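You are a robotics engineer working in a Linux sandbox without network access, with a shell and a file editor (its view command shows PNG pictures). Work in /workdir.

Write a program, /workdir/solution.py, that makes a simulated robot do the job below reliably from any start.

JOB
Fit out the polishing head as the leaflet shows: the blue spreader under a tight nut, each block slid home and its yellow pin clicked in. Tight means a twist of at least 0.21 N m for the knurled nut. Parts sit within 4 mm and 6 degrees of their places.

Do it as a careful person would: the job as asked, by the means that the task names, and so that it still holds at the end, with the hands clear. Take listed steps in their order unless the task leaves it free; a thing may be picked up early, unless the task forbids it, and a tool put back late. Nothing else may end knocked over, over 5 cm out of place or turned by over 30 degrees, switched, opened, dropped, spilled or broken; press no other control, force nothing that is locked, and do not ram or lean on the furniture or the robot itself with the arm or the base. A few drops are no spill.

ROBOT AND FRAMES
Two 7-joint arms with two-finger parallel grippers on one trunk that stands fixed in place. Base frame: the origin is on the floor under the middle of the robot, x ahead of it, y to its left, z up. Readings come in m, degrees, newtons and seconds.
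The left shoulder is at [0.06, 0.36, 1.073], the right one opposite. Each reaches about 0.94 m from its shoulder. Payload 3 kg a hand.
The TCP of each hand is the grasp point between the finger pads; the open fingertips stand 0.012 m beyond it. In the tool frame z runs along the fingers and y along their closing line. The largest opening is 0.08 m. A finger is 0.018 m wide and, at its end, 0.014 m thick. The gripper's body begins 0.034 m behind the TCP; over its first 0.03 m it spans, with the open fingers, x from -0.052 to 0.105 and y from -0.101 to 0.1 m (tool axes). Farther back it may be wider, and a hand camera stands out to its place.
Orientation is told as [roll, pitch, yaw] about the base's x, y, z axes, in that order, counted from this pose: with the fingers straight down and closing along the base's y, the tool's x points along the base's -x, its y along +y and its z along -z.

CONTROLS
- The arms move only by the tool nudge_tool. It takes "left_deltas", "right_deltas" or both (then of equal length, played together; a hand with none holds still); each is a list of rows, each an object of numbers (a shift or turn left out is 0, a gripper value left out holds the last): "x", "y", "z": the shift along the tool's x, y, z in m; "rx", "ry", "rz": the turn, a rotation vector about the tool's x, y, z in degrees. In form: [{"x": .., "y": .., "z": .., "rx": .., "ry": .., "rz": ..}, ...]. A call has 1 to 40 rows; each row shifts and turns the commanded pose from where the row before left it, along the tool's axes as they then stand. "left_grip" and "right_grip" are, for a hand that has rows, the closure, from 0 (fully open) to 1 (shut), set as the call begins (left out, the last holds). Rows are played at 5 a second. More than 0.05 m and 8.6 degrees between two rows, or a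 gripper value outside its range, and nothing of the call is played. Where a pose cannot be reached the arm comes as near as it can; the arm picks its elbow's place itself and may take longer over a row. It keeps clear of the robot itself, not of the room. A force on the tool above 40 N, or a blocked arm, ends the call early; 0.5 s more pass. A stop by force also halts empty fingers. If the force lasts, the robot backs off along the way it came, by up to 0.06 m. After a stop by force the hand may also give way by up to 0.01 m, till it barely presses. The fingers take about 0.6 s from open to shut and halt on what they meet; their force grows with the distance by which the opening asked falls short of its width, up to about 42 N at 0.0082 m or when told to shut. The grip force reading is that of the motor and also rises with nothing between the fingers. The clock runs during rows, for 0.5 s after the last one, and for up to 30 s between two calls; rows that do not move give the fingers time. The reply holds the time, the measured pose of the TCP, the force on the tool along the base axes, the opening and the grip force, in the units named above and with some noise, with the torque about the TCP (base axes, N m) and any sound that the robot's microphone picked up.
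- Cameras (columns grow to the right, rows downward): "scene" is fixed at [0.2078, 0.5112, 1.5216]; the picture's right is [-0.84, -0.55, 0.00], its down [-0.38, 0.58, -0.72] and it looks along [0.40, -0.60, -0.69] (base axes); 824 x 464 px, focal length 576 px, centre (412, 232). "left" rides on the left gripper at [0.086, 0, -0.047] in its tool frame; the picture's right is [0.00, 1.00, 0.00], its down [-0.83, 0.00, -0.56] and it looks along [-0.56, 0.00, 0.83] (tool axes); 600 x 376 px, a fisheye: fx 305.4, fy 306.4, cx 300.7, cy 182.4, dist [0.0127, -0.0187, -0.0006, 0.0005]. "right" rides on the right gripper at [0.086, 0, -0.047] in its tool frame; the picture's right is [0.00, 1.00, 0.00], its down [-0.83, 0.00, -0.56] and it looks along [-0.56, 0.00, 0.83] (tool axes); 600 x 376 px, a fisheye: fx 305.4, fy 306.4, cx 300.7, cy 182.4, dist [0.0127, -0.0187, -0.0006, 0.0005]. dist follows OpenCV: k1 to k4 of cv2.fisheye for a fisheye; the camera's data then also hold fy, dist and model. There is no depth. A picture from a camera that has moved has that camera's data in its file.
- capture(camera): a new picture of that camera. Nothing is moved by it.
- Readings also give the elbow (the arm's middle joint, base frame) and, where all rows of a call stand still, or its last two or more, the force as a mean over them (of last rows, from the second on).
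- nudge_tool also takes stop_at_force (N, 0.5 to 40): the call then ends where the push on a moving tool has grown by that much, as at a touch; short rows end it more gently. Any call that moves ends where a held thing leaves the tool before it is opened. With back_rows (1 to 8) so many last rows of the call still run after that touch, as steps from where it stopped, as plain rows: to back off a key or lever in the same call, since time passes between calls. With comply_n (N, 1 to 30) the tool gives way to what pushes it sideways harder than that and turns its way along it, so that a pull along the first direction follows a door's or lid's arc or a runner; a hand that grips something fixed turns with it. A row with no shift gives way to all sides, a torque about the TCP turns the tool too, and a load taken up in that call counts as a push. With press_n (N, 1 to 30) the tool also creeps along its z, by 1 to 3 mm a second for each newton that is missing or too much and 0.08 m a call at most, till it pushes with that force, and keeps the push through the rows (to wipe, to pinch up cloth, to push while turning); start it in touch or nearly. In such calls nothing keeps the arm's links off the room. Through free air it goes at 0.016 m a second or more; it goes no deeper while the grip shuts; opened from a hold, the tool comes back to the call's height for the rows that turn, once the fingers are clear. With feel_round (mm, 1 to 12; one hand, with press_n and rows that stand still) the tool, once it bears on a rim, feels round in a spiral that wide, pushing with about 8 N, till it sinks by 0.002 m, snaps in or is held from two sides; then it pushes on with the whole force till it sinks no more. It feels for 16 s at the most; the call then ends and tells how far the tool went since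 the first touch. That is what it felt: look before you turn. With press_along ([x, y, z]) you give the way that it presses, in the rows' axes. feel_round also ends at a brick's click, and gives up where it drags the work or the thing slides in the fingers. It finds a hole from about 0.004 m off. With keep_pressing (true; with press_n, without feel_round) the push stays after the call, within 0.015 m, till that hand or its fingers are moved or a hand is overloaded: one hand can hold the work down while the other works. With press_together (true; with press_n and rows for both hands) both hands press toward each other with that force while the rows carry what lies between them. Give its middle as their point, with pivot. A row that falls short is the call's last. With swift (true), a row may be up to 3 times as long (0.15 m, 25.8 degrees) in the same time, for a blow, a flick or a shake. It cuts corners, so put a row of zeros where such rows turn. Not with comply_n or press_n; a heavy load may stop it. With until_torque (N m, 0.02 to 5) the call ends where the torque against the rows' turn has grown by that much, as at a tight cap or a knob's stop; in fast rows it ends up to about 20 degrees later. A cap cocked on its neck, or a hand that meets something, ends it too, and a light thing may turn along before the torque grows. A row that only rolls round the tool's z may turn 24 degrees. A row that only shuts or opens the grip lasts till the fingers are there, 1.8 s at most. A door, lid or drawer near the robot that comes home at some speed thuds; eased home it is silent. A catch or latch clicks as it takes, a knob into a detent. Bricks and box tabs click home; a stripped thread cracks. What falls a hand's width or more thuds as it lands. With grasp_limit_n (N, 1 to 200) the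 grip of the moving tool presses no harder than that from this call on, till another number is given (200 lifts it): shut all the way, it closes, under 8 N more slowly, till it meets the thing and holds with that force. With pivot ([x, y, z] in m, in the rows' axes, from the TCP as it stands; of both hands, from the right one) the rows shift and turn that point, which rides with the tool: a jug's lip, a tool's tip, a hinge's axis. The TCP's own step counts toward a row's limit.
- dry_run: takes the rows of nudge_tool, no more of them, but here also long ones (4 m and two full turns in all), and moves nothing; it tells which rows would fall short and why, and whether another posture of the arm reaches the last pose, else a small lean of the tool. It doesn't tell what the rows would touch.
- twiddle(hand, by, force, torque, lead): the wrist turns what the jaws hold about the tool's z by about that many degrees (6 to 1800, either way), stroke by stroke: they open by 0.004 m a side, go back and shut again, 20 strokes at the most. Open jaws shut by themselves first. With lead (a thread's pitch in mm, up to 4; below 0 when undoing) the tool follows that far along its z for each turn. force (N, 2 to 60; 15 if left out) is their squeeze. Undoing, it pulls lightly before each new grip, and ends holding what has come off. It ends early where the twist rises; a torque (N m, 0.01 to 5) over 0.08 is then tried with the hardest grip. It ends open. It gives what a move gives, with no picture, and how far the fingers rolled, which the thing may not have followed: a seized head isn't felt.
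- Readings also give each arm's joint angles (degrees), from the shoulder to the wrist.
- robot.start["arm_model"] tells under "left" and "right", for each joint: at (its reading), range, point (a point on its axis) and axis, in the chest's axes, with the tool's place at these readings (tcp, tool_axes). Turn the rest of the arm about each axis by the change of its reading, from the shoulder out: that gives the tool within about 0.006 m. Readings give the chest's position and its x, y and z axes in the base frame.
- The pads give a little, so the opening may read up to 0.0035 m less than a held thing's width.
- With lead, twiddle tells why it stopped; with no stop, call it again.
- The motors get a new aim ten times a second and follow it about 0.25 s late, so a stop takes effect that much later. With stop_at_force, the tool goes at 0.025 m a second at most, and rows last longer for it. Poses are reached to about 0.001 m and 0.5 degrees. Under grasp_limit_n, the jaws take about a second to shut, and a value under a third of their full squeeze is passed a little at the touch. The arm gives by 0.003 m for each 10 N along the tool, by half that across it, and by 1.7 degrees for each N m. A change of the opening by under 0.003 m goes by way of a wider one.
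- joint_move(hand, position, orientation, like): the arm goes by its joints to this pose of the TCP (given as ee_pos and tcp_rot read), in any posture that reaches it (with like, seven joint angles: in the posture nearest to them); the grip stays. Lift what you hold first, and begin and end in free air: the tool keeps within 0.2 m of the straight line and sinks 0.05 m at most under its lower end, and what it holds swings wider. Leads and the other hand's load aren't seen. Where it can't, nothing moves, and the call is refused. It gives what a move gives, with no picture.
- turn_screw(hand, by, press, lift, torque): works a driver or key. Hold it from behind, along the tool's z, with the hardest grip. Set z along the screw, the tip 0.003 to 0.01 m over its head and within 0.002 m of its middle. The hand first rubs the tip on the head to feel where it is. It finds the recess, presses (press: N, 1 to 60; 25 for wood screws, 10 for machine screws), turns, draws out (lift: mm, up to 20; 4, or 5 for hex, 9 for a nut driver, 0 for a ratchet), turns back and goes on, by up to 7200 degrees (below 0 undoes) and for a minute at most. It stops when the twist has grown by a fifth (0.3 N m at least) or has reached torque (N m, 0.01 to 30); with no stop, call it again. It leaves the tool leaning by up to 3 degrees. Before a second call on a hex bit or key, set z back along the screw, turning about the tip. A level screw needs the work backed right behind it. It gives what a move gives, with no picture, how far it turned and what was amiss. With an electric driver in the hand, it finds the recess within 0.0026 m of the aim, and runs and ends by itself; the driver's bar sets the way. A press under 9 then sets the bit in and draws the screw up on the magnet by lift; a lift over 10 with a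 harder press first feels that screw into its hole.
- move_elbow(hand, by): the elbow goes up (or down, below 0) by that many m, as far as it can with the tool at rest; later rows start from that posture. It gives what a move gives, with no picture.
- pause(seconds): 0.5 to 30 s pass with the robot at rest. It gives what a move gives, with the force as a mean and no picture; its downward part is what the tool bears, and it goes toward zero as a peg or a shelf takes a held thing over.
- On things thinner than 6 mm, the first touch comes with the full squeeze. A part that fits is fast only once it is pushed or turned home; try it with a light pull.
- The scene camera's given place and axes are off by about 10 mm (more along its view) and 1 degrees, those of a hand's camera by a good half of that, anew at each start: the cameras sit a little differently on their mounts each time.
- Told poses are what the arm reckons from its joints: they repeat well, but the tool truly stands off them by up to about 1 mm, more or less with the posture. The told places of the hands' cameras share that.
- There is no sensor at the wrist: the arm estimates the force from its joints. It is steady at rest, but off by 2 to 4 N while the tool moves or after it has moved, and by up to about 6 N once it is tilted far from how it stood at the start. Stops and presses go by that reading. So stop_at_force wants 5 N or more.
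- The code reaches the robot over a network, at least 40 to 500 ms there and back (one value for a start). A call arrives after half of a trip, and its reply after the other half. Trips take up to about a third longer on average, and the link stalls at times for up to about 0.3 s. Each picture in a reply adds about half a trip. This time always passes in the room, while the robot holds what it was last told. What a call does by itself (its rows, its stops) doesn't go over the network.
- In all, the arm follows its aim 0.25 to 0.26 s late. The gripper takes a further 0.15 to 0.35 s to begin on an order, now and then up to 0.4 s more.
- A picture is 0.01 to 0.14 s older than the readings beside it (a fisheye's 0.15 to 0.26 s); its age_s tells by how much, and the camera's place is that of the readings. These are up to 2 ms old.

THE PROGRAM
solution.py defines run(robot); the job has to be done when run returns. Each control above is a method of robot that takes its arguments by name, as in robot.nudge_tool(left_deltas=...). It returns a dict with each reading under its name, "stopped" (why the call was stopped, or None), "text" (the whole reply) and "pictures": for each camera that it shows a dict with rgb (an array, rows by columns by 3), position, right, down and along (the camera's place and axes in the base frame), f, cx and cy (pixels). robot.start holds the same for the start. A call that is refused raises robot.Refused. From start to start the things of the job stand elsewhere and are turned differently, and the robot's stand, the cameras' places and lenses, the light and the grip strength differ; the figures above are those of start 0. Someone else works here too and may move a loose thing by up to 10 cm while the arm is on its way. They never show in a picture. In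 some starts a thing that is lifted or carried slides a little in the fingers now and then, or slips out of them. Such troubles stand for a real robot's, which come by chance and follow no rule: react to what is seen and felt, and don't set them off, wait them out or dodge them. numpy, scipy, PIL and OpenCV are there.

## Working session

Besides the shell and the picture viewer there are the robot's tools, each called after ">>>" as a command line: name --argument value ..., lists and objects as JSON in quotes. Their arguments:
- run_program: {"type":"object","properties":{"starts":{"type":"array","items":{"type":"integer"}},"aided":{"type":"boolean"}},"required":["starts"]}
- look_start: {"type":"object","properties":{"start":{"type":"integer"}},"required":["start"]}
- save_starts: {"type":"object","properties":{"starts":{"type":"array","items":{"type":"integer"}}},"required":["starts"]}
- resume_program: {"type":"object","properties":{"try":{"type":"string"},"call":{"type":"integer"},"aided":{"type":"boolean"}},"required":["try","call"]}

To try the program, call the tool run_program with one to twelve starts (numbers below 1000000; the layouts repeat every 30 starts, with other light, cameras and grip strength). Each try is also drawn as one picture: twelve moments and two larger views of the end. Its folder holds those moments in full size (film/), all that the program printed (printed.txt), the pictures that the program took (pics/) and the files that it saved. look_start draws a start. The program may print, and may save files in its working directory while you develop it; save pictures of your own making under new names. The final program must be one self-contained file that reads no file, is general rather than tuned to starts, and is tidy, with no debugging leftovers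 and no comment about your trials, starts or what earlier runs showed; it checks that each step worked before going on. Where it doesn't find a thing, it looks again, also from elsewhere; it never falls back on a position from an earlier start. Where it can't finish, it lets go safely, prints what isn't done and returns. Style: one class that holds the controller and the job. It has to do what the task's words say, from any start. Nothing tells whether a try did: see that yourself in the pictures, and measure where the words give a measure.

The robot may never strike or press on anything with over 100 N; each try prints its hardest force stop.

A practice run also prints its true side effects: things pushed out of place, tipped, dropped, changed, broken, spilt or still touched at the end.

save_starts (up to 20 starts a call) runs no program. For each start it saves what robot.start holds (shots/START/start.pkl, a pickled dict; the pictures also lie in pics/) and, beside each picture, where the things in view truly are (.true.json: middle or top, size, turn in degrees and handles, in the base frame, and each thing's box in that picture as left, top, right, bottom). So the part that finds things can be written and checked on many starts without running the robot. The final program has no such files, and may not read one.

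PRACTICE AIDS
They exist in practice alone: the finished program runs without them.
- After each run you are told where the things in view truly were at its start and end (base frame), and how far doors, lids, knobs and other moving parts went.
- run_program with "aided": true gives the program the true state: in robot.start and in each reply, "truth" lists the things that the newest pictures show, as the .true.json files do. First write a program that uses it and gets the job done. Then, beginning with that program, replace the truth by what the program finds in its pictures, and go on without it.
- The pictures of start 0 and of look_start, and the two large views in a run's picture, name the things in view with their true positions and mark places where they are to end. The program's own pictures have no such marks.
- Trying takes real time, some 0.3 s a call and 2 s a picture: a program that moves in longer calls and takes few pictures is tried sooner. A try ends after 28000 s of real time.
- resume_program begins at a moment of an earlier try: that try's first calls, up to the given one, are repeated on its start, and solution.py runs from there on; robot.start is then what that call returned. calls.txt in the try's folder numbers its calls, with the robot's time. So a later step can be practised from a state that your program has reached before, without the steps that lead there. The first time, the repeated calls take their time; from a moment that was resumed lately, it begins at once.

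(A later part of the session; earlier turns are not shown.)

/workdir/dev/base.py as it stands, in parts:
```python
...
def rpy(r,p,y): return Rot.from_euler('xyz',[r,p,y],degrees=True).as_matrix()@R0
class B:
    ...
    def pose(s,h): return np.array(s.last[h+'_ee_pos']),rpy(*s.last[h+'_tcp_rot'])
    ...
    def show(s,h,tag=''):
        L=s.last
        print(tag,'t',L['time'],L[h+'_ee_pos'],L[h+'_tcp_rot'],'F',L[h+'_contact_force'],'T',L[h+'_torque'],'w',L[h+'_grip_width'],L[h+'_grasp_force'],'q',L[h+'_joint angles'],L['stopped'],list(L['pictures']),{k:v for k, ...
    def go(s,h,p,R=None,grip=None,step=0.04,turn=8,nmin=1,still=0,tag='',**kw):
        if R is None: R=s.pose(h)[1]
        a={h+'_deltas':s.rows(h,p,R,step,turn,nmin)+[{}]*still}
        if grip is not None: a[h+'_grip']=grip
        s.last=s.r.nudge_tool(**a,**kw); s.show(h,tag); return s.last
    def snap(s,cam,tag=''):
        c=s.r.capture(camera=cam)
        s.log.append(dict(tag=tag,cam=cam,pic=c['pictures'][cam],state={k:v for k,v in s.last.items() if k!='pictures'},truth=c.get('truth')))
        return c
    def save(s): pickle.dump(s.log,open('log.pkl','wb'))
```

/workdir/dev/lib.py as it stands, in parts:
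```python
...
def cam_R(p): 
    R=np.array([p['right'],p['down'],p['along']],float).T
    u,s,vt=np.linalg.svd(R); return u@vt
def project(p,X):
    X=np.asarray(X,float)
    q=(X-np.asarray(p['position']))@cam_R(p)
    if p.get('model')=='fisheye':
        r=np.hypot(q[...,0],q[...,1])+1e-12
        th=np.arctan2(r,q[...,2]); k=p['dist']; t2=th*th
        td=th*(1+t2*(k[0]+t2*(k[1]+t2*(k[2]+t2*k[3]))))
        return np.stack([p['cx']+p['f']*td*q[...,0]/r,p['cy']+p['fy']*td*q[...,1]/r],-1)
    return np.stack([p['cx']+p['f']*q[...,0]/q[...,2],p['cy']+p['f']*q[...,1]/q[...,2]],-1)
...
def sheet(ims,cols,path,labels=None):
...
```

```bash
cd /workdir/dev; cat >> lib.py <<'EOF'
from scipy.spatial.transform import Rotation as Rot
def corr(p,c):
    q=dict(p); R=cam_R(p); q['position']=p['position']+R@c[:3]
    R=R@Rot.from_rotvec(c[3:6]).as_matrix()
    q['right'],q['down'],q['along']=R.T
    return q
def plane(p,o,eu,ev,hu,hv,res,grid=0.005,gain=1.0):
    """picture on plane through o; columns along eu, rows along -ev"""
    u=np.arange(hu[0],hu[1]+1e-9,res); v=np.arange(hv[1],hv[0]-1e-9,-res)
    X=np.asarray(o)+u[None,:,None]*np.asarray(eu,float)+v[:,None,None]*np.asarray(ev,float)
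    uv=project(p,X).astype(np.float32)
    m=cv2.remap(p['rgb'],uv[...,0],uv[...,1],cv2.INTER_CUBIC)
    m=(255*(m/255.)**(1/gain)).astype(np.uint8)
    if grid:
        o2=m.copy()
        for k in range(int(np.ceil(hu[0]/grid)),int(hu[1]/grid)+1):
            x=int(round((k*grid-hu[0])/res)); cv2.line(o2,(x,0),(x,m.shape[0]),(255,0,0) if k==0 else (0,255,0),1)
            if k%2==0: cv2.putText(m,f'{k*grid*1000:.0f}',(x+2,m.shape[0]-4),0,0.4,(255,255,0),1);cv2.putText(o2,f'{k*grid*1000:.0f}',(x+2,m.shape[0]-4),0,0.4,(255,255,0),1)
        for k in range(int(np.ceil(hv[0]/grid)),int(hv[1]/grid)+1):
            y=int(round((hv[1]-k*grid)/res)); cv2.line(o2,(0,y),(m.shape[1],y),(255,0,0) if k==0 else (0,255,0),1)
            if k%2==0: cv2.putText(m,f'{k*grid*1000:.0f}',(2,y-2),0,0.4,(255,255,0),1);cv2.putText(o2,f'{k*grid*1000:.0f}',(2,y-2),0,0.4,(255,255,0),1)
        m=cv2.addWeighted(m,0.7,o2,0.3,0)
    return m
EOF
cat > t4.py <<'EOF'
from lib import *
L=pickle.load(open('/workdir/runs/004_start0/log.pkl','rb')); h,c=pickle.load(open('cal0.pkl','rb'))
P=[corr(l['pic'],c) for l in L]
def ax(k):
    a=h[3]+k*np.pi/2; return np.array([np.cos(a),np.sin(a),0]),np.array([-np.sin(a),np.cos(a),0])
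o=h[:3]; Z=np.array([0,0,1.])
ims=[];lab=[]
for i,k in [(4,2),(5,2),(4,1),(1,2)]:
    e,f=ax(k)
    for dz in [0.007]:
        ims.append(plane(P[i],o+dz*Z,f,-e,(-0.04,0.04),(-0.075,0.0),0.0001,gain=1.6)); lab.append(f'{i} {k} {dz}')
sheet(ims,2,'/workdir/v/a.png',lab)
EOF
python3 t4.py
```

```text
(no output)
```

View /workdir/v/a.png

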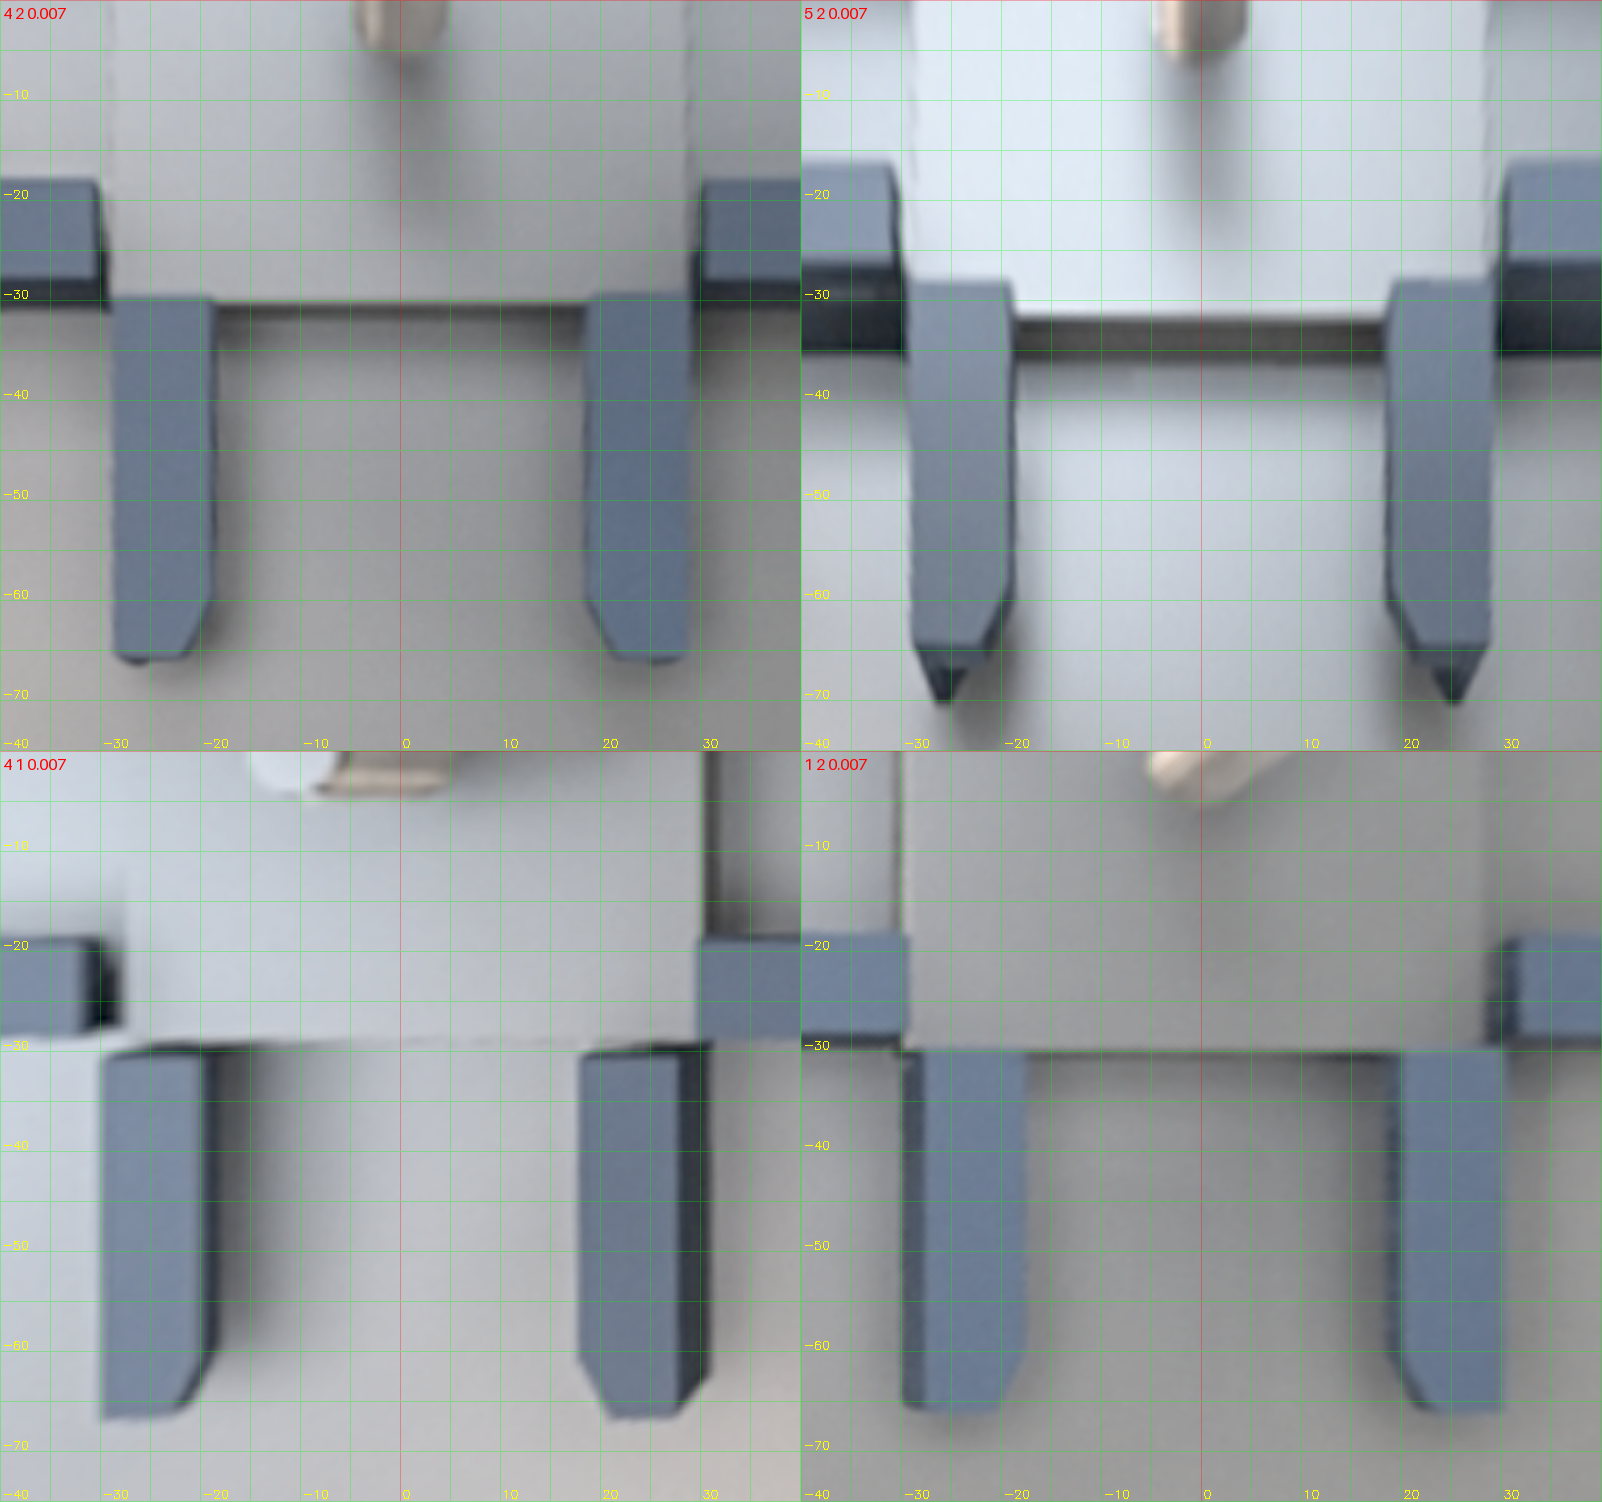

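```bash
cd /workdir/dev; cat > t5.py <<'EOF'
from lib import *
L=pickle.load(open('/workdir/runs/004_start0/log.pkl','rb')); h,c=pickle.load(open('cal0.pkl','rb'))
P=[corr(l['pic'],c) for l in L]
Z=np.array([0,0,1.])
def side(i,o,hu,hv,res):
    d=np.array(o)-P[i]['position']; d[2]=0; d/=np.linalg.norm(d)
    return plane(P[i],o,np.cross(d,Z),Z,hu,hv,res,gain=1.6)
ims=[side(5,h[:3],(-.03,.03),(-0.01,.045),1e-4),side(26,h[:3],(-.03,.03),(-0.01,.045),1e-4),
side(23,[0.5495,-0.2246,0.72],(-.03,.03),(0.005,.06),1e-4)]
a=np.radians(158); e=np.array([np.cos(a),np.sin(a),0]); f=np.array([-np.sin(a),np.cos(a),0])
o=np.array([0.602,-0.1,0.72])
ims+=[plane(P[14],o+0.036*Z,f,-e,(-.03,.03),(-.03,.03),1e-4,gain=2),plane(P[15],o+0.036*Z,f,-e,(-.03,.03),(-.03,.03),1e-4,gain=2),
plane(P[14],o+0.004*Z,f,-e,(-.03,.03),(-.035,.025),1e-4,gain=2.2),
plane(P[16],o+0.028*e,f,Z,(-.03,.03),(-.01,.05),1e-4,gain=2.2),
plane(P[20],[0.611,0.17,0.736],[1,0,0],[0,1,0],(-.03,.03),(-.03,.03),1e-4,gain=1.4),
plane(P[17],[0.583,0.011,0.729],[1,0,0],[0,1,0],(-.03,.03),(-.03,.03),1e-4,gain=1.8)]
sheet(ims,3,'/workdir/v/a.png')
EOF
python3 t5.py
```

```text
(no output)
```

View /workdir/v/a.png

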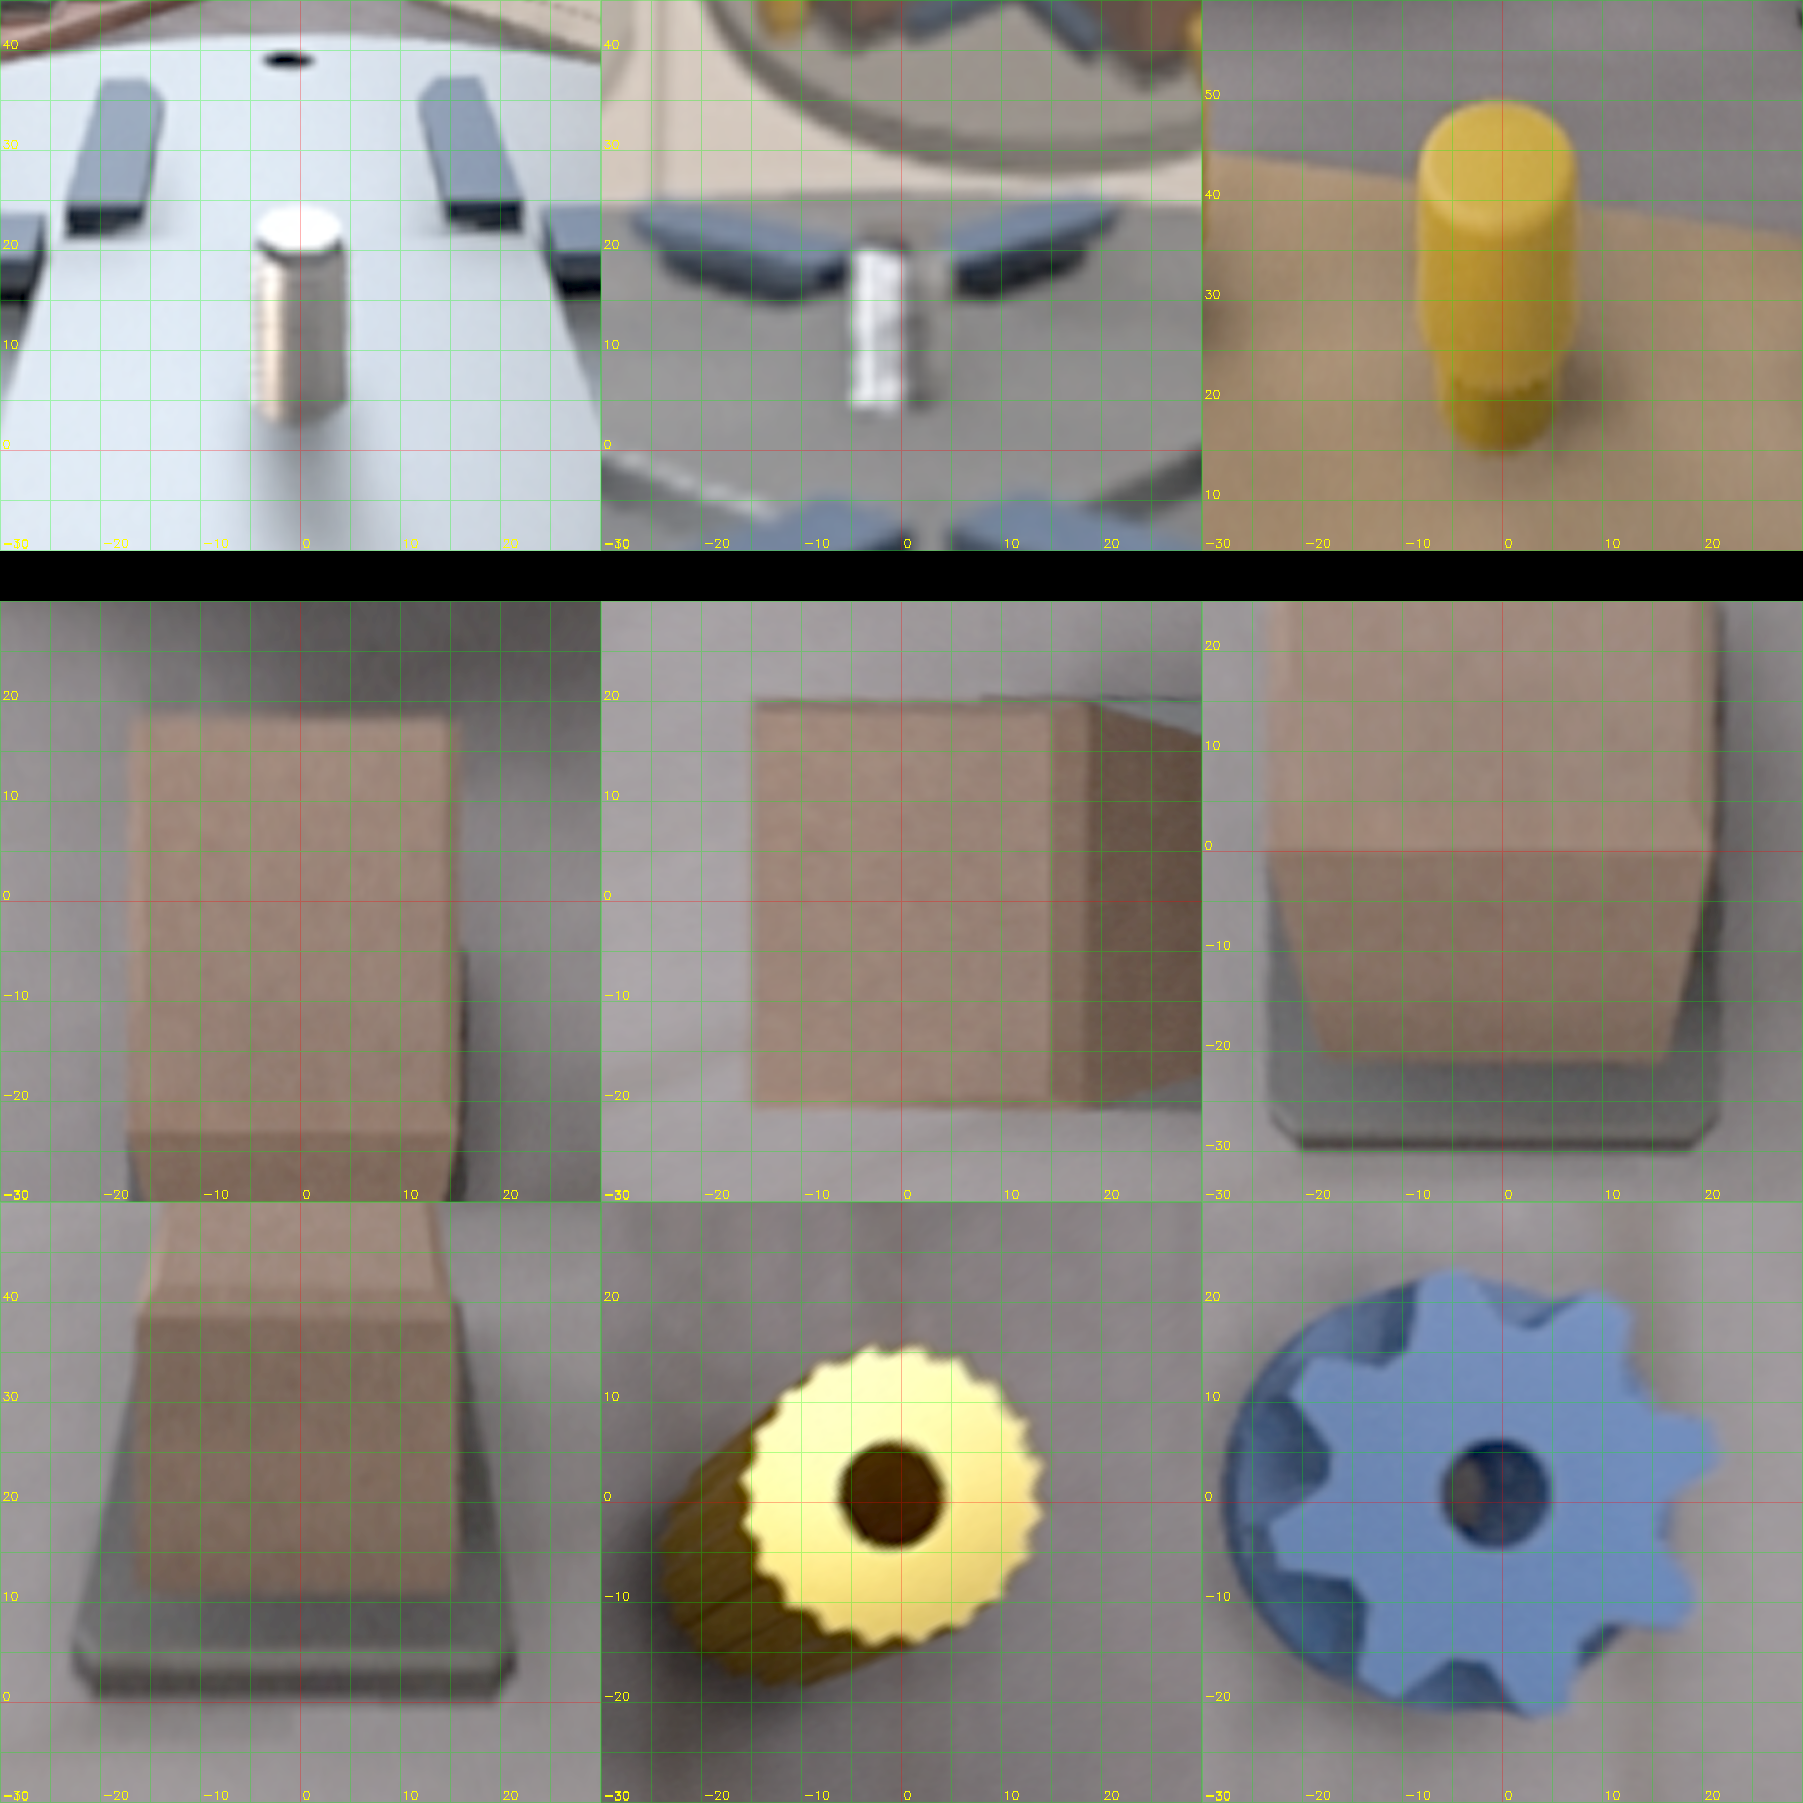

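```bash
cd /workdir
cat dev/base.py > solution.py; cat >> solution.py <<'EOF'
def run(robot):
    b=B(robot); h='right'
    H=np.array([0.7447,-0.1743,0.7636])
    b.go(h,(0.6,-0.1,0.92),rpy(0,0,0),grip=0.6)
    b.go('left',(0.6,0.1,0.95),rpy(0,0,0))
    b.go('left',(0.6,0.12,0.90),rpy(0,-55,-90),still=2); b.snap('left','hand side')
    b.go(h,(0.6,-0.1,0.92),rpy(0,0,180),still=2); b.snap('left','hand side2')
    b.go(h,(0.6,-0.14,0.92),rpy(0,0,90),still=2); b.snap('left','hand cam')
    b.go('left',(0.55,0.3,1.0),rpy(0,0,0))
    b.go('left',(0.45,0.6,1.0),rpy(0,0,0))
    b.go(h,(0.583,0.011,0.80),rpy(0,0,8),grip=0.2)
    b.go(h,(0.583,0.011,0.76),rpy(0,0,8),still=2); b.snap(h,'over spr')
    b.go(h,(0.583,0.011,0.7335),rpy(0,0,8),step=0.01,still=2); b.snap(h,'at spr')
    b.last=robot.nudge_tool(right_deltas=[{}],right_grip=1); b.show(h,'grip'); b.snap(h,'gripped')
    b.go(h,(0.583,0.011,0.83),rpy(0,0,8))
    b.go(h,H+[0,0,0.06],rpy(0,0,45))
    b.go(h,H+[0,0,0.04],rpy(0,0,45),still=2); b.snap(h,'spr over stud')
    b.go(h,H+[0,0,0.016],rpy(0,0,45),step=0.002,stop_at_force=6,tag='down'); print(b.last['text'][-400:]); b.snap(h,'spr down')
    b.last=robot.nudge_tool(right_deltas=[{}]*3,press_n=8,feel_round=3); b.show(h,'feel'); print(b.last['text'][-400:]); b.snap(h,'spr felt')
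    b.last=robot.nudge_tool(right_deltas=[{}],right_grip=0.3); b.show(h,'open')
    b.go(h,H+[0,0,0.07],rpy(0,0,45),still=2); b.snap(h,'spr on')
    b.go(h,(0.611,0.17,0.83),rpy(0,0,30),grip=0.3)
    b.go(h,(0.611,0.17,0.77),rpy(0,0,30),still=2); b.snap(h,'over nut')
    b.go(h,(0.611,0.17,0.736),rpy(0,0,30),step=0.01,still=2)
    b.last=robot.nudge_tool(right_deltas=[{}],right_grip=1); b.show(h,'grip'); b.snap(h,'gripped')
    b.go(h,(0.611,0.17,0.83))
    b.go(h,H+[0,0,0.07],rpy(0,0,90))
    b.go(h,H+[0,0,0.044],rpy(0,0,90),still=2); b.snap(h,'nut over stud')
    b.go(h,H+[0,0,0.030],rpy(0,0,90),step=0.002,stop_at_force=6,tag='down'); print(b.last['text'][-400:]); b.snap(h,'nut down')
    for i in range(2):
        b.last=robot.twiddle(hand=h,by=1800,force=15,torque=0.3,lead=1.5); b.show(h,'twiddle'); print(b.last['text'][-600:]); b.snap(h,'nut twiddled')
    p,R=b.pose(h)
    b.go(h,p+[0,0,0.04],still=2); b.snap(h,'nut on')
    b.save()
EOF
```

```text
(no output)
```

>>> run_program --starts '[0]' --aided true

```text
start 0: the program ran to its end; ended at 219 s after 46 calls; force stops 1, the hardest at 40 N; side effects: none; picture: runs/005_start0/film.png
truly, at the start (base frame, m): water spreader middle [0.583, 0.011, 0.724], turned 8.0 degrees; abrasive block middle [0.647, -0.314, 0.738], turned -108.0 degrees; abrasive block middle [0.602, -0.1, 0.738], turned 158.0 degrees; abrasive block middle [0.644, 0.259, 0.738], turned -104.0 degrees; abrasive block middle [0.68, 0.07, 0.738], turned -49.0 degrees; knurled nut middle [0.611, 0.17, 0.728], turned -10.0 degrees; locking pin middle [0.555, -0.185, 0.747], turned -98.0 degrees; locking pin middle [0.55, -0.225, 0.747], turned -98.0 degrees; locking pin middle [0.544, -0.264, 0.747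], turned -98.0 degrees; locking pin middle [0.538, -0.304, 0.747], turned -98.0 degrees; pin rack middle [0.547, -0.245, 0.731], turned -98.0 degrees; laid stone strip middle [0.803, 0.052, 0.728], turned 44.0 degrees; laid stone strip middle [0.805, 0.157, 0.728], turned 44.0 degrees; laid stone strip middle [0.816, 0.104, 0.728], turned -46.0 degrees; laid stone strip middle [0.827, 0.051, 0.728], turned 44.0 degrees
truly, at the end (base frame, m): water spreader middle [0.745, -0.174, 0.773], turned 44.0 degrees; abrasive block middle [0.647, -0.314, 0.738], turned -108.0 degrees; abrasive block middle [0.602, -0.1, 0.738], turned 158.0 degrees; abrasive block middle [0.68, 0.07, 0.738], turned -49.0 degrees; knurled nut middle [0.745, -0.175, 0.786], turned 66.0 degrees; locking pin middle [0.555, -0.185, 0.747], turned -98.0 degrees; locking pin middle [0.55, -0.225, 0.747], turned -98.0 degrees; locking pin middle [0.544, -0.264, 0.747], turned -98.0 degrees; locking pin middle [0.538, -0.304, 0.747], turned -98.0 degrees; pin rack middle [0.547, -0.245, 0.731], turned -98.0 degrees; laid stone strip middle [0.803, 0.052, 0.728], turned 44.0 degrees; laid stone strip middle [0.827, 0.051, 0.728], turned 44.0 degrees; laid stone strip middle [0.851, 0.051, 0.728], turned 44.0 degrees; laid stone strip middle [0.874, 0.05, 0.728], turned 44.0 degrees; leaflet middle [1.035, -0.24, 0.853], turned -89.0 degrees; laid stone strip middle [0.898, 0.05, 0.728], turned 44.0 degrees
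.0, 0.0], [0.0, 1.0, 0.0], [0.0, 0.0, 1.0]]
stops so far: 1, the hardest at 40 N
stopped in row 5 (right hand): the force on the tool changed by as much as was asked; the commanded pose now lies on the row's line, as far along as the tool got
twiddle t 141.8 [0.7449, -0.175, 0.7974] [0.7, 0.2, -111.1] F [2.1, -1.1, 0.5] T [0.1, 0.2, 0.0] w 0.0447 0.0 q [37.1, 53.0, -27.2, 85.8, 29.2, 47.7, 110.7] None [] {'left_mean force': [-0.65, -0.55, 1.22], 'right_mean force': [1.73, -0.76, 0.97], 'stops so far': '1, the hardest at 40 N', 'fingers rolled': 1100.0, 'strokes': 7}
_joint angles: [-29.7, -10.1, -1.9, 141.5, -0.1, 48.6, -31.4]
left_elbow: [0.0811, 0.3749, 1.3991]
right_ee_pos: [0.7449, -0.175, 0.7974]
right_tcp_rot: [0.7, 0.2, -111.1]
right_contact_force: [2.1, -1.1, 0.5]
right_mean force: [1.73, -0.76, 0.97]
right_torque: [0.1, 0.2, 0.0]
right_grip_width: 0.0447
right_grasp_force: 0.0
right_joint angles: [37.1, 53.0, -27.2, 85.8, 29.2, 47.7, 110.7]
right_elbow: [0.3191, -0.2109, 1.2049]
chest position: [-0.0, 0.0, 1.0728]
chest axes: [[1.0, 0.0, 0.0], [0.0, 1.0, 0.0], [0.0, 0.0, 1.0]]
stops so far: 1, the hardest at 40 N
fingers rolled: 1100.0
strokes: 7
twiddle t 216.3 [0.7446, -0.1751, 0.7944] [-0.1, -0.9, 10.9] F [1.0, -0.8, 1.0] T [0.03, 0.0, -0.04] w 0.0452 0.1 q [14.1, 48.8, 1.3, 87.3, -1.7, 43.1, 5.2] the twist at the wrist rose to the torque asked for [] {'left_mean force': [-0.49, -0.15, 2.18], 'right_mean force': [1.48, -0.47, 0.73], 'stops so far': '1, the hardest at 40 N', 'fingers rolled': 776.0, 'strokes': 7}
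.4]
left_elbow: [0.0811, 0.3749, 1.3991]
right_ee_pos: [0.7446, -0.1751, 0.7944]
right_tcp_rot: [-0.1, -0.9, 10.9]
right_contact_force: [1.0, -0.8, 1.0]
right_mean force: [1.48, -0.47, 0.73]
right_torque: [0.03, 0.0, -0.04]
right_grip_width: 0.0452
right_grasp_force: 0.1
right_joint angles: [14.1, 48.8, 1.3, 87.3, -1.7, 43.1, 5.2]
right_elbow: [0.343, -0.2869, 1.219]
chest position: [-0.0, 0.0, 1.0728]
chest axes: [[1.0, 0.0, 0.0], [0.0, 1.0, 0.0], [0.0, 0.0, 1.0]]
stops so far: 1, the hardest at 40 N
fingers rolled: 776.0
strokes: 7
stopped: the twist at the wrist rose to the torque asked for
 t 218.3 [0.7445, -0.1749, 0.8345] [-0.1, -0.9, 10.9] F [1.7, -2.2, 1.3] T [0.27, 0.04, 0.02] w 0.0452 0.1 q [14.0, 44.5, 1.4, 88.4, -1.6, 46.2, 5.1] None [] {'left_mean force': [0.08, 0.77, 2.07], 'right_mean force': [1.59, -1.44, 1.88], "right joints allow a turn about the tool's z of": [140.0, -240.0], 'stops so far': '1, the hardest at 40 N'}
```

```bash
cd /workdir/dev; cat > p.sh <<'EOF'
#!/bin/bash
grep -v -E '^(left_|right_|chest|_joint|stops so far|time:)' /workdir/runs/$1*/printed.txt | sed -e "s/'left_mean force': \[[^]]*\], //; s/\"right joints allow[^]]*\],\? \?//; s/'stops so far.*N'//" | cut -c1-${2:-330}
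EOF
chmod +x p.sh; ./p.sh 005 | head -50; cat > sh.py <<'EOF'
import sys,glob
from lib import *
L=pickle.load(open(glob.glob(f'/workdir/runs/{sys.argv[1]}*/log.pkl')[0],'rb'))
ii=eval(sys.argv[2]) if len(sys.argv)>2 else range(len(L))
ii=[i for i in ii if i<len(L)]
sheet([L[i]['pic']['rgb'] for i in ii],3,'/workdir/v/a.png',[f"{i} {L[i]['tag']}" for i in ii])
print(len(L))
EOF
python3 sh.py 005 "[0,1,2,5,6,7,8,9,11,12,13,16]"
```

```text
 t 3.6 [0.5995, -0.1004, 0.9198] [0.0, 0.1, -0.2] F [1.2, -0.4, 1.6] T [0.12, 0.19, -0.12] w 0.0323 0.1 q [-8.5, 23.9, 35.9, 115.5, -19.0, 46.5, 38.5] None [] {}
 t 5.3 [0.5805, 0.0949, 0.9604] [-0.1, 0.1, 0.0] F [-1.2, 1.2, 1.7] T [-0.06, -0.17, 0.08] w 0.08 0.0 q [24.9, 13.6, 2.2, 118.0, -0.5, 48.5, 27.4] stopped in row 4 (left hand): the force on the tool passed its limit at 40 N (the readings are from after the stop); the commanded pose is now the measured one [] {"left joints allow 
 t 9.1 [0.5999, 0.1202, 0.9003] [-0.2, -54.8, -89.9] F [-0.8, -2.5, 2.1] T [-0.07, -0.07, 0.23] w 0.08 0.0 q [-17.3, 26.1, 32.2, 122.2, 65.5, 44.8, -131.8] None [] {'right_mean force': [0.91, -0.53, 0.94], "left joints allow a turn about the tool's z of": [160.0, -250.0], }
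 t 14.9 [0.6004, -0.1007, 0.9185] [-0.1, 0.1, -135.7] F [0.5, -1.7, 1.2] T [0.2, -0.05, -0.1] w 0.0323 0.0 q [93.1, 84.2, -93.2, 109.8, 83.6, 91.1, 118.8] None [] {'right hand out of reach, approached as far as the arm can': 'row 18 (row 18: joint 7 at its end (1 is at the shoulder); short by 0.0 m and 5.0 degrees)', }
 t 16.4 [0.5993, -0.0997, 0.9179] [-0.1, 0.0, -135.7] F [1.4, -1.2, 1.1] T [0.2, 0.08, 0.06] w 0.0323 0.0 q [92.1, 95.3, -99.3, 109.8, 91.9, 100.6, 118.6] None [] {'right hand out of reach, approached as far as the arm can': 'row 1 (row 1: joint 7 at its end (1 is at the shoulder); short by 0.003 m and 8.0 degrees)', }
 t 21.0 [0.5507, 0.2998, 0.9999] [0.1, 0.0, -0.2] F [-0.7, -0.8, -0.6] T [0.01, -0.09, 0.07] w 0.08 0.0 q [-15.2, -4.1, 22.1, 134.4, 1.9, 49.5, 5.4] None [] {"left joints allow a turn about the tool's z of": [210.0, -110.0], }
 t 23.3 [0.4488, 0.5996, 0.9995] [-0.4, -0.2, 0.0] F [1.5, 0.0, 1.8] T [-0.14, 0.07, -0.09] w 0.08 0.0 q [-29.8, -10.1, -2.0, 141.4, 0.1, 48.6, -31.8] None [] {"left joints allow a turn about the tool's z of": [180.0, -150.0], }
 t 27.8 [0.5834, 0.0116, 0.7993] [-0.3, 0.0, 8.0] F [1.1, 0.6, 2.1] T [0.0, 0.07, 0.11] w 0.0643 0.0 q [93.9, 81.7, -75.8, 99.4, 83.6, 74.7, -11.6] None [] {}
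 t 29.2 [0.5833, 0.0104, 0.7595] [0.0, -0.1, 7.9] F [0.6, -1.1, 0.8] T [0.01, 0.11, -0.04] w 0.0643 0.1 q [92.4, 83.3, -71.9, 98.2, 85.7, 71.1, -11.9] None [] {'right_mean force': [0.7, -1.16, 0.79], }
 t 31.4 [0.5827, 0.0114, 0.734] [0.0, -0.1, 7.9] F [0.6, 0.7, 1.3] T [-0.13, 0.1, -0.09] w 0.0643 0.1 q [90.8, 83.1, -68.2, 96.8, 85.4, 67.5, -11.7] None [] {'right_mean force': [0.85, 0.1, 0.94], }
grip t 33.7 [0.5827, 0.0114, 0.7339] [0.0, -0.1, 7.9] F [0.5, 1.0, 1.3] T [-0.16, 0.08, -0.06] w 0.045 41.5 q [90.8, 83.1, -68.2, 96.8, 85.4, 67.5, -11.7] None [] {'right_mean force': [0.5, 0.87, 1.35], }
 t 35.4 [0.5837, 0.0108, 0.83] [0.0, -0.1, 7.9] F [1.5, -0.8, 1.1] T [0.09, 0.14, -0.06] w 0.045 42.1 q [94.0, 76.3, -75.8, 100.7, 78.7, 73.8, -11.2] None [] {}
 t 37.6 [0.7444, -0.1737, 0.8229] [0.4, 0.0, 45.4] F [0.2, -1.8, 0.5] T [0.21, 0.03, 0.02] w 0.045 41.7 q [61.9, 79.2, -73.3, 81.9, 76.7, 75.7, -62.0] None [] {}
 t 39.0 [0.7451, -0.1746, 0.8034] [-0.1, 0.1, 44.7] F [1.6, -1.0, 0.5] T [0.05, 0.1, -0.01] w 0.045 42.4 q [61.5, 80.4, -71.9, 81.4, 77.2, 73.8, -61.2] None [] {'right_mean force': [1.34, -1.03, 0.03], }
down t 42.7 [0.7452, -0.1753, 0.783] [-0.1, 0.1, 44.7] F [0.8, 0.4, 2.7] T [0.0, -0.05, -0.04] w 0.045 42.7 q [60.7, 81.5, -70.0, 80.6, 77.6, 72.0, -61.2] stopped in row 12 (right hand): the force on the tool changed by as much as was asked; the commanded pose now lies on the row's line, as far along as the tool got [] {, 'stopp
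ight_elbow: [0.2828, -0.122, 1.092]
right joints allow a turn about the tool's z of: [180.0, -150.0]
stopped in row 12 (right hand): the force on the tool changed by as much as was asked; the commanded pose now lies on the row's line, as far along as the tool got
feel t 50.8 [0.7446, -0.1744, 0.7829] [-0.1, -0.1, 44.6] F [-0.2, -1.5, 2.9] T [0.09, 0.1, -0.01] w 0.045 42.0 q [60.4, 80.0, -68.4, 81.0, 76.1, 70.6, -61.0] stopped in row 3 (right hand): it sank and bears again, or is held from two sides; the commanded pose is now the measured one [] {'right_mean force': [0.67, -0.74, 8.83], '
ow a turn about the tool's z of: [180.0, -150.0]
the right tool went since the first touch: [-0.001, 0.0008, 0.0]
stopped in row 3 (right hand): it sank and bears again, or is held from two sides; the commanded pose is now the measured one
open t 52.6 [0.7446, -0.1743, 0.7828] [-0.1, -0.1, 44.6] F [-0.3, -0.1, 0.5] T [0.01, -0.09, 0.0] w 0.056 0.1 q [60.4, 80.0, -68.4, 81.0, 76.1, 70.6, -61.0] None [] {'right_mean force': [0.15, -0.38, 0.49], }
 t 54.2 [0.7448, -0.174, 0.8337] [-0.1, 0.0, 45.1] F [1.3, -0.3, 2.1] T [0.14, 0.06, -0.02] w 0.056 0.0 q [61.8, 76.4, -71.7, 82.4, 73.5, 74.2, -61.3] None [] {'right_mean force': [0.62, -0.74, 1.72], }
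 t 58.1 [0.6117, 0.1697, 0.8313] [-0.1, 0.2, 30.0] F [2.0, -1.1, 1.3] T [0.1, 0.0, -0.04] w 0.056 0.1 q [78.3, 80.7, -70.3, 61.6, 72.0, 77.8, -9.7] None [] {}
 t 59.7 [0.6109, 0.1704, 0.7702] [0.0, -0.2, 30.0] F [0.9, -1.1, 0.9] T [0.08, -0.02, 0.04] w 0.056 0.0 q [76.5, 84.8, -66.2, 59.3, 72.8, 72.4, -9.0] None [] {'right_mean force': [0.77, -0.97, 1.01], }
 t 62.1 [0.6116, 0.1695, 0.7361] [0.4, 0.0, 30.0] F [1.4, 0.3, 1.8] T [-0.07, 0.15, -0.03] w 0.056 0.0 q [74.5, 87.4, -63.9, 56.4, 73.0, 70.1, -8.3] None [] {'right_mean force': [0.98, 0.27, 1.27], }
grip t 64.0 [0.6116, 0.1696, 0.7362] [0.4, 0.0, 29.9] F [0.8, -0.1, 2.3] T [0.05, 0.03, 0.02] w 0.029 42.5 q [74.5, 87.4, -63.9, 56.4, 73.1, 70.1, -8.3] None [] {'right_mean force': [0.9, 0.06, 2.29], }
 t 66.5 [0.6099, 0.1713, 0.8291] [0.4, 0.0, 29.9] F [0.0, -1.1, 0.6] T [0.13, -0.04, -0.09] w 0.029 42.2 q [77.6, 78.0, -65.7, 62.4, 67.9, 74.9, -9.2] None [] {}
 t 69.4 [0.7449, -0.1751, 0.8353] [-0.1, 0.3, 89.6] F [1.1, -0.7, 0.5] T [0.08, 0.07, -0.04] w 0.029 41.9 q [59.9, 70.9, -65.7, 83.0, 66.4, 69.5, -104.3] None [] {}
 t 70.8 [0.7449, -0.174, 0.8072] [-0.1, 0.1, 90.1] F [1.8, -1.1, 1.0] T [0.14, 0.12, 0.05] w 0.0288 41.6 q [58.6, 72.5, -63.3, 82.1, 67.2, 67.3, -104.8] None [] {'right_mean force': [1.79, -0.5, 0.23], }
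down t 72.8 [0.745, -0.1738, 0.8022] [0.0, 0.1, 90.1] F [1.3, -0.9, 0.4] T [0.09, -0.07, 0.07] w 0.0285 42.5 q [58.4, 72.8, -62.8, 81.9, 67.3, 66.9, -104.8] stopped in row 5 (right hand): the force on the tool changed by as much as was asked; the commanded pose now lies on the row's line, as far along as the tool got [] {, 'stop
ight_elbow: [0.287, -0.1321, 1.1301]
right joints allow a turn about the tool's z of: [220.0, -150.0]
stopped in row 5 (right hand): the force on the tool changed by as much as was asked; the commanded pose now lies on the row's line, as far along as the tool got
twiddle t 141.8 [0.7449, -0.175, 0.7974] [0.7, 0.2, -111.1] F [2.1, -1.1, 0.5] T [0.1, 0.2, 0.0] w 0.0447 0.0 q [37.1, 53.0, -27.2, 85.8, 29.2, 47.7, 110.7] None [] {'right_mean force': [1.73, -0.76, 0.97], , 'fingers rolled': 1100.0, 'strokes': 7}
fingers rolled: 1100.0
strokes: 7
twiddle t 216.3 [0.7446, -0.1751, 0.7944] [-0.1, -0.9, 10.9] F [1.0, -0.8, 1.0] T [0.03, 0.0, -0.04] w 0.0452 0.1 q [14.1, 48.8, 1.3, 87.3, -1.7, 43.1, 5.2] the twist at the wrist rose to the torque asked for [] {'right_mean force': [1.48, -0.47, 0.73], , 'fingers rolled': 776.0, 'strokes': 7}
.4]
fingers rolled: 776.0
strokes: 7
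stopped: the twist at the wrist rose to the torque asked for
 t 218.3 [0.7445, -0.1749, 0.8345] [-0.1, -0.9, 10.9] F [1.7, -2.2, 1.3] T [0.27, 0.04, 0.02] w 0.0452 0.1 q [14.0, 44.5, 1.4, 88.4, -1.6, 46.2, 5.1] None [] {'right_mean force': [1.59, -1.44, 1.88], }
17
```

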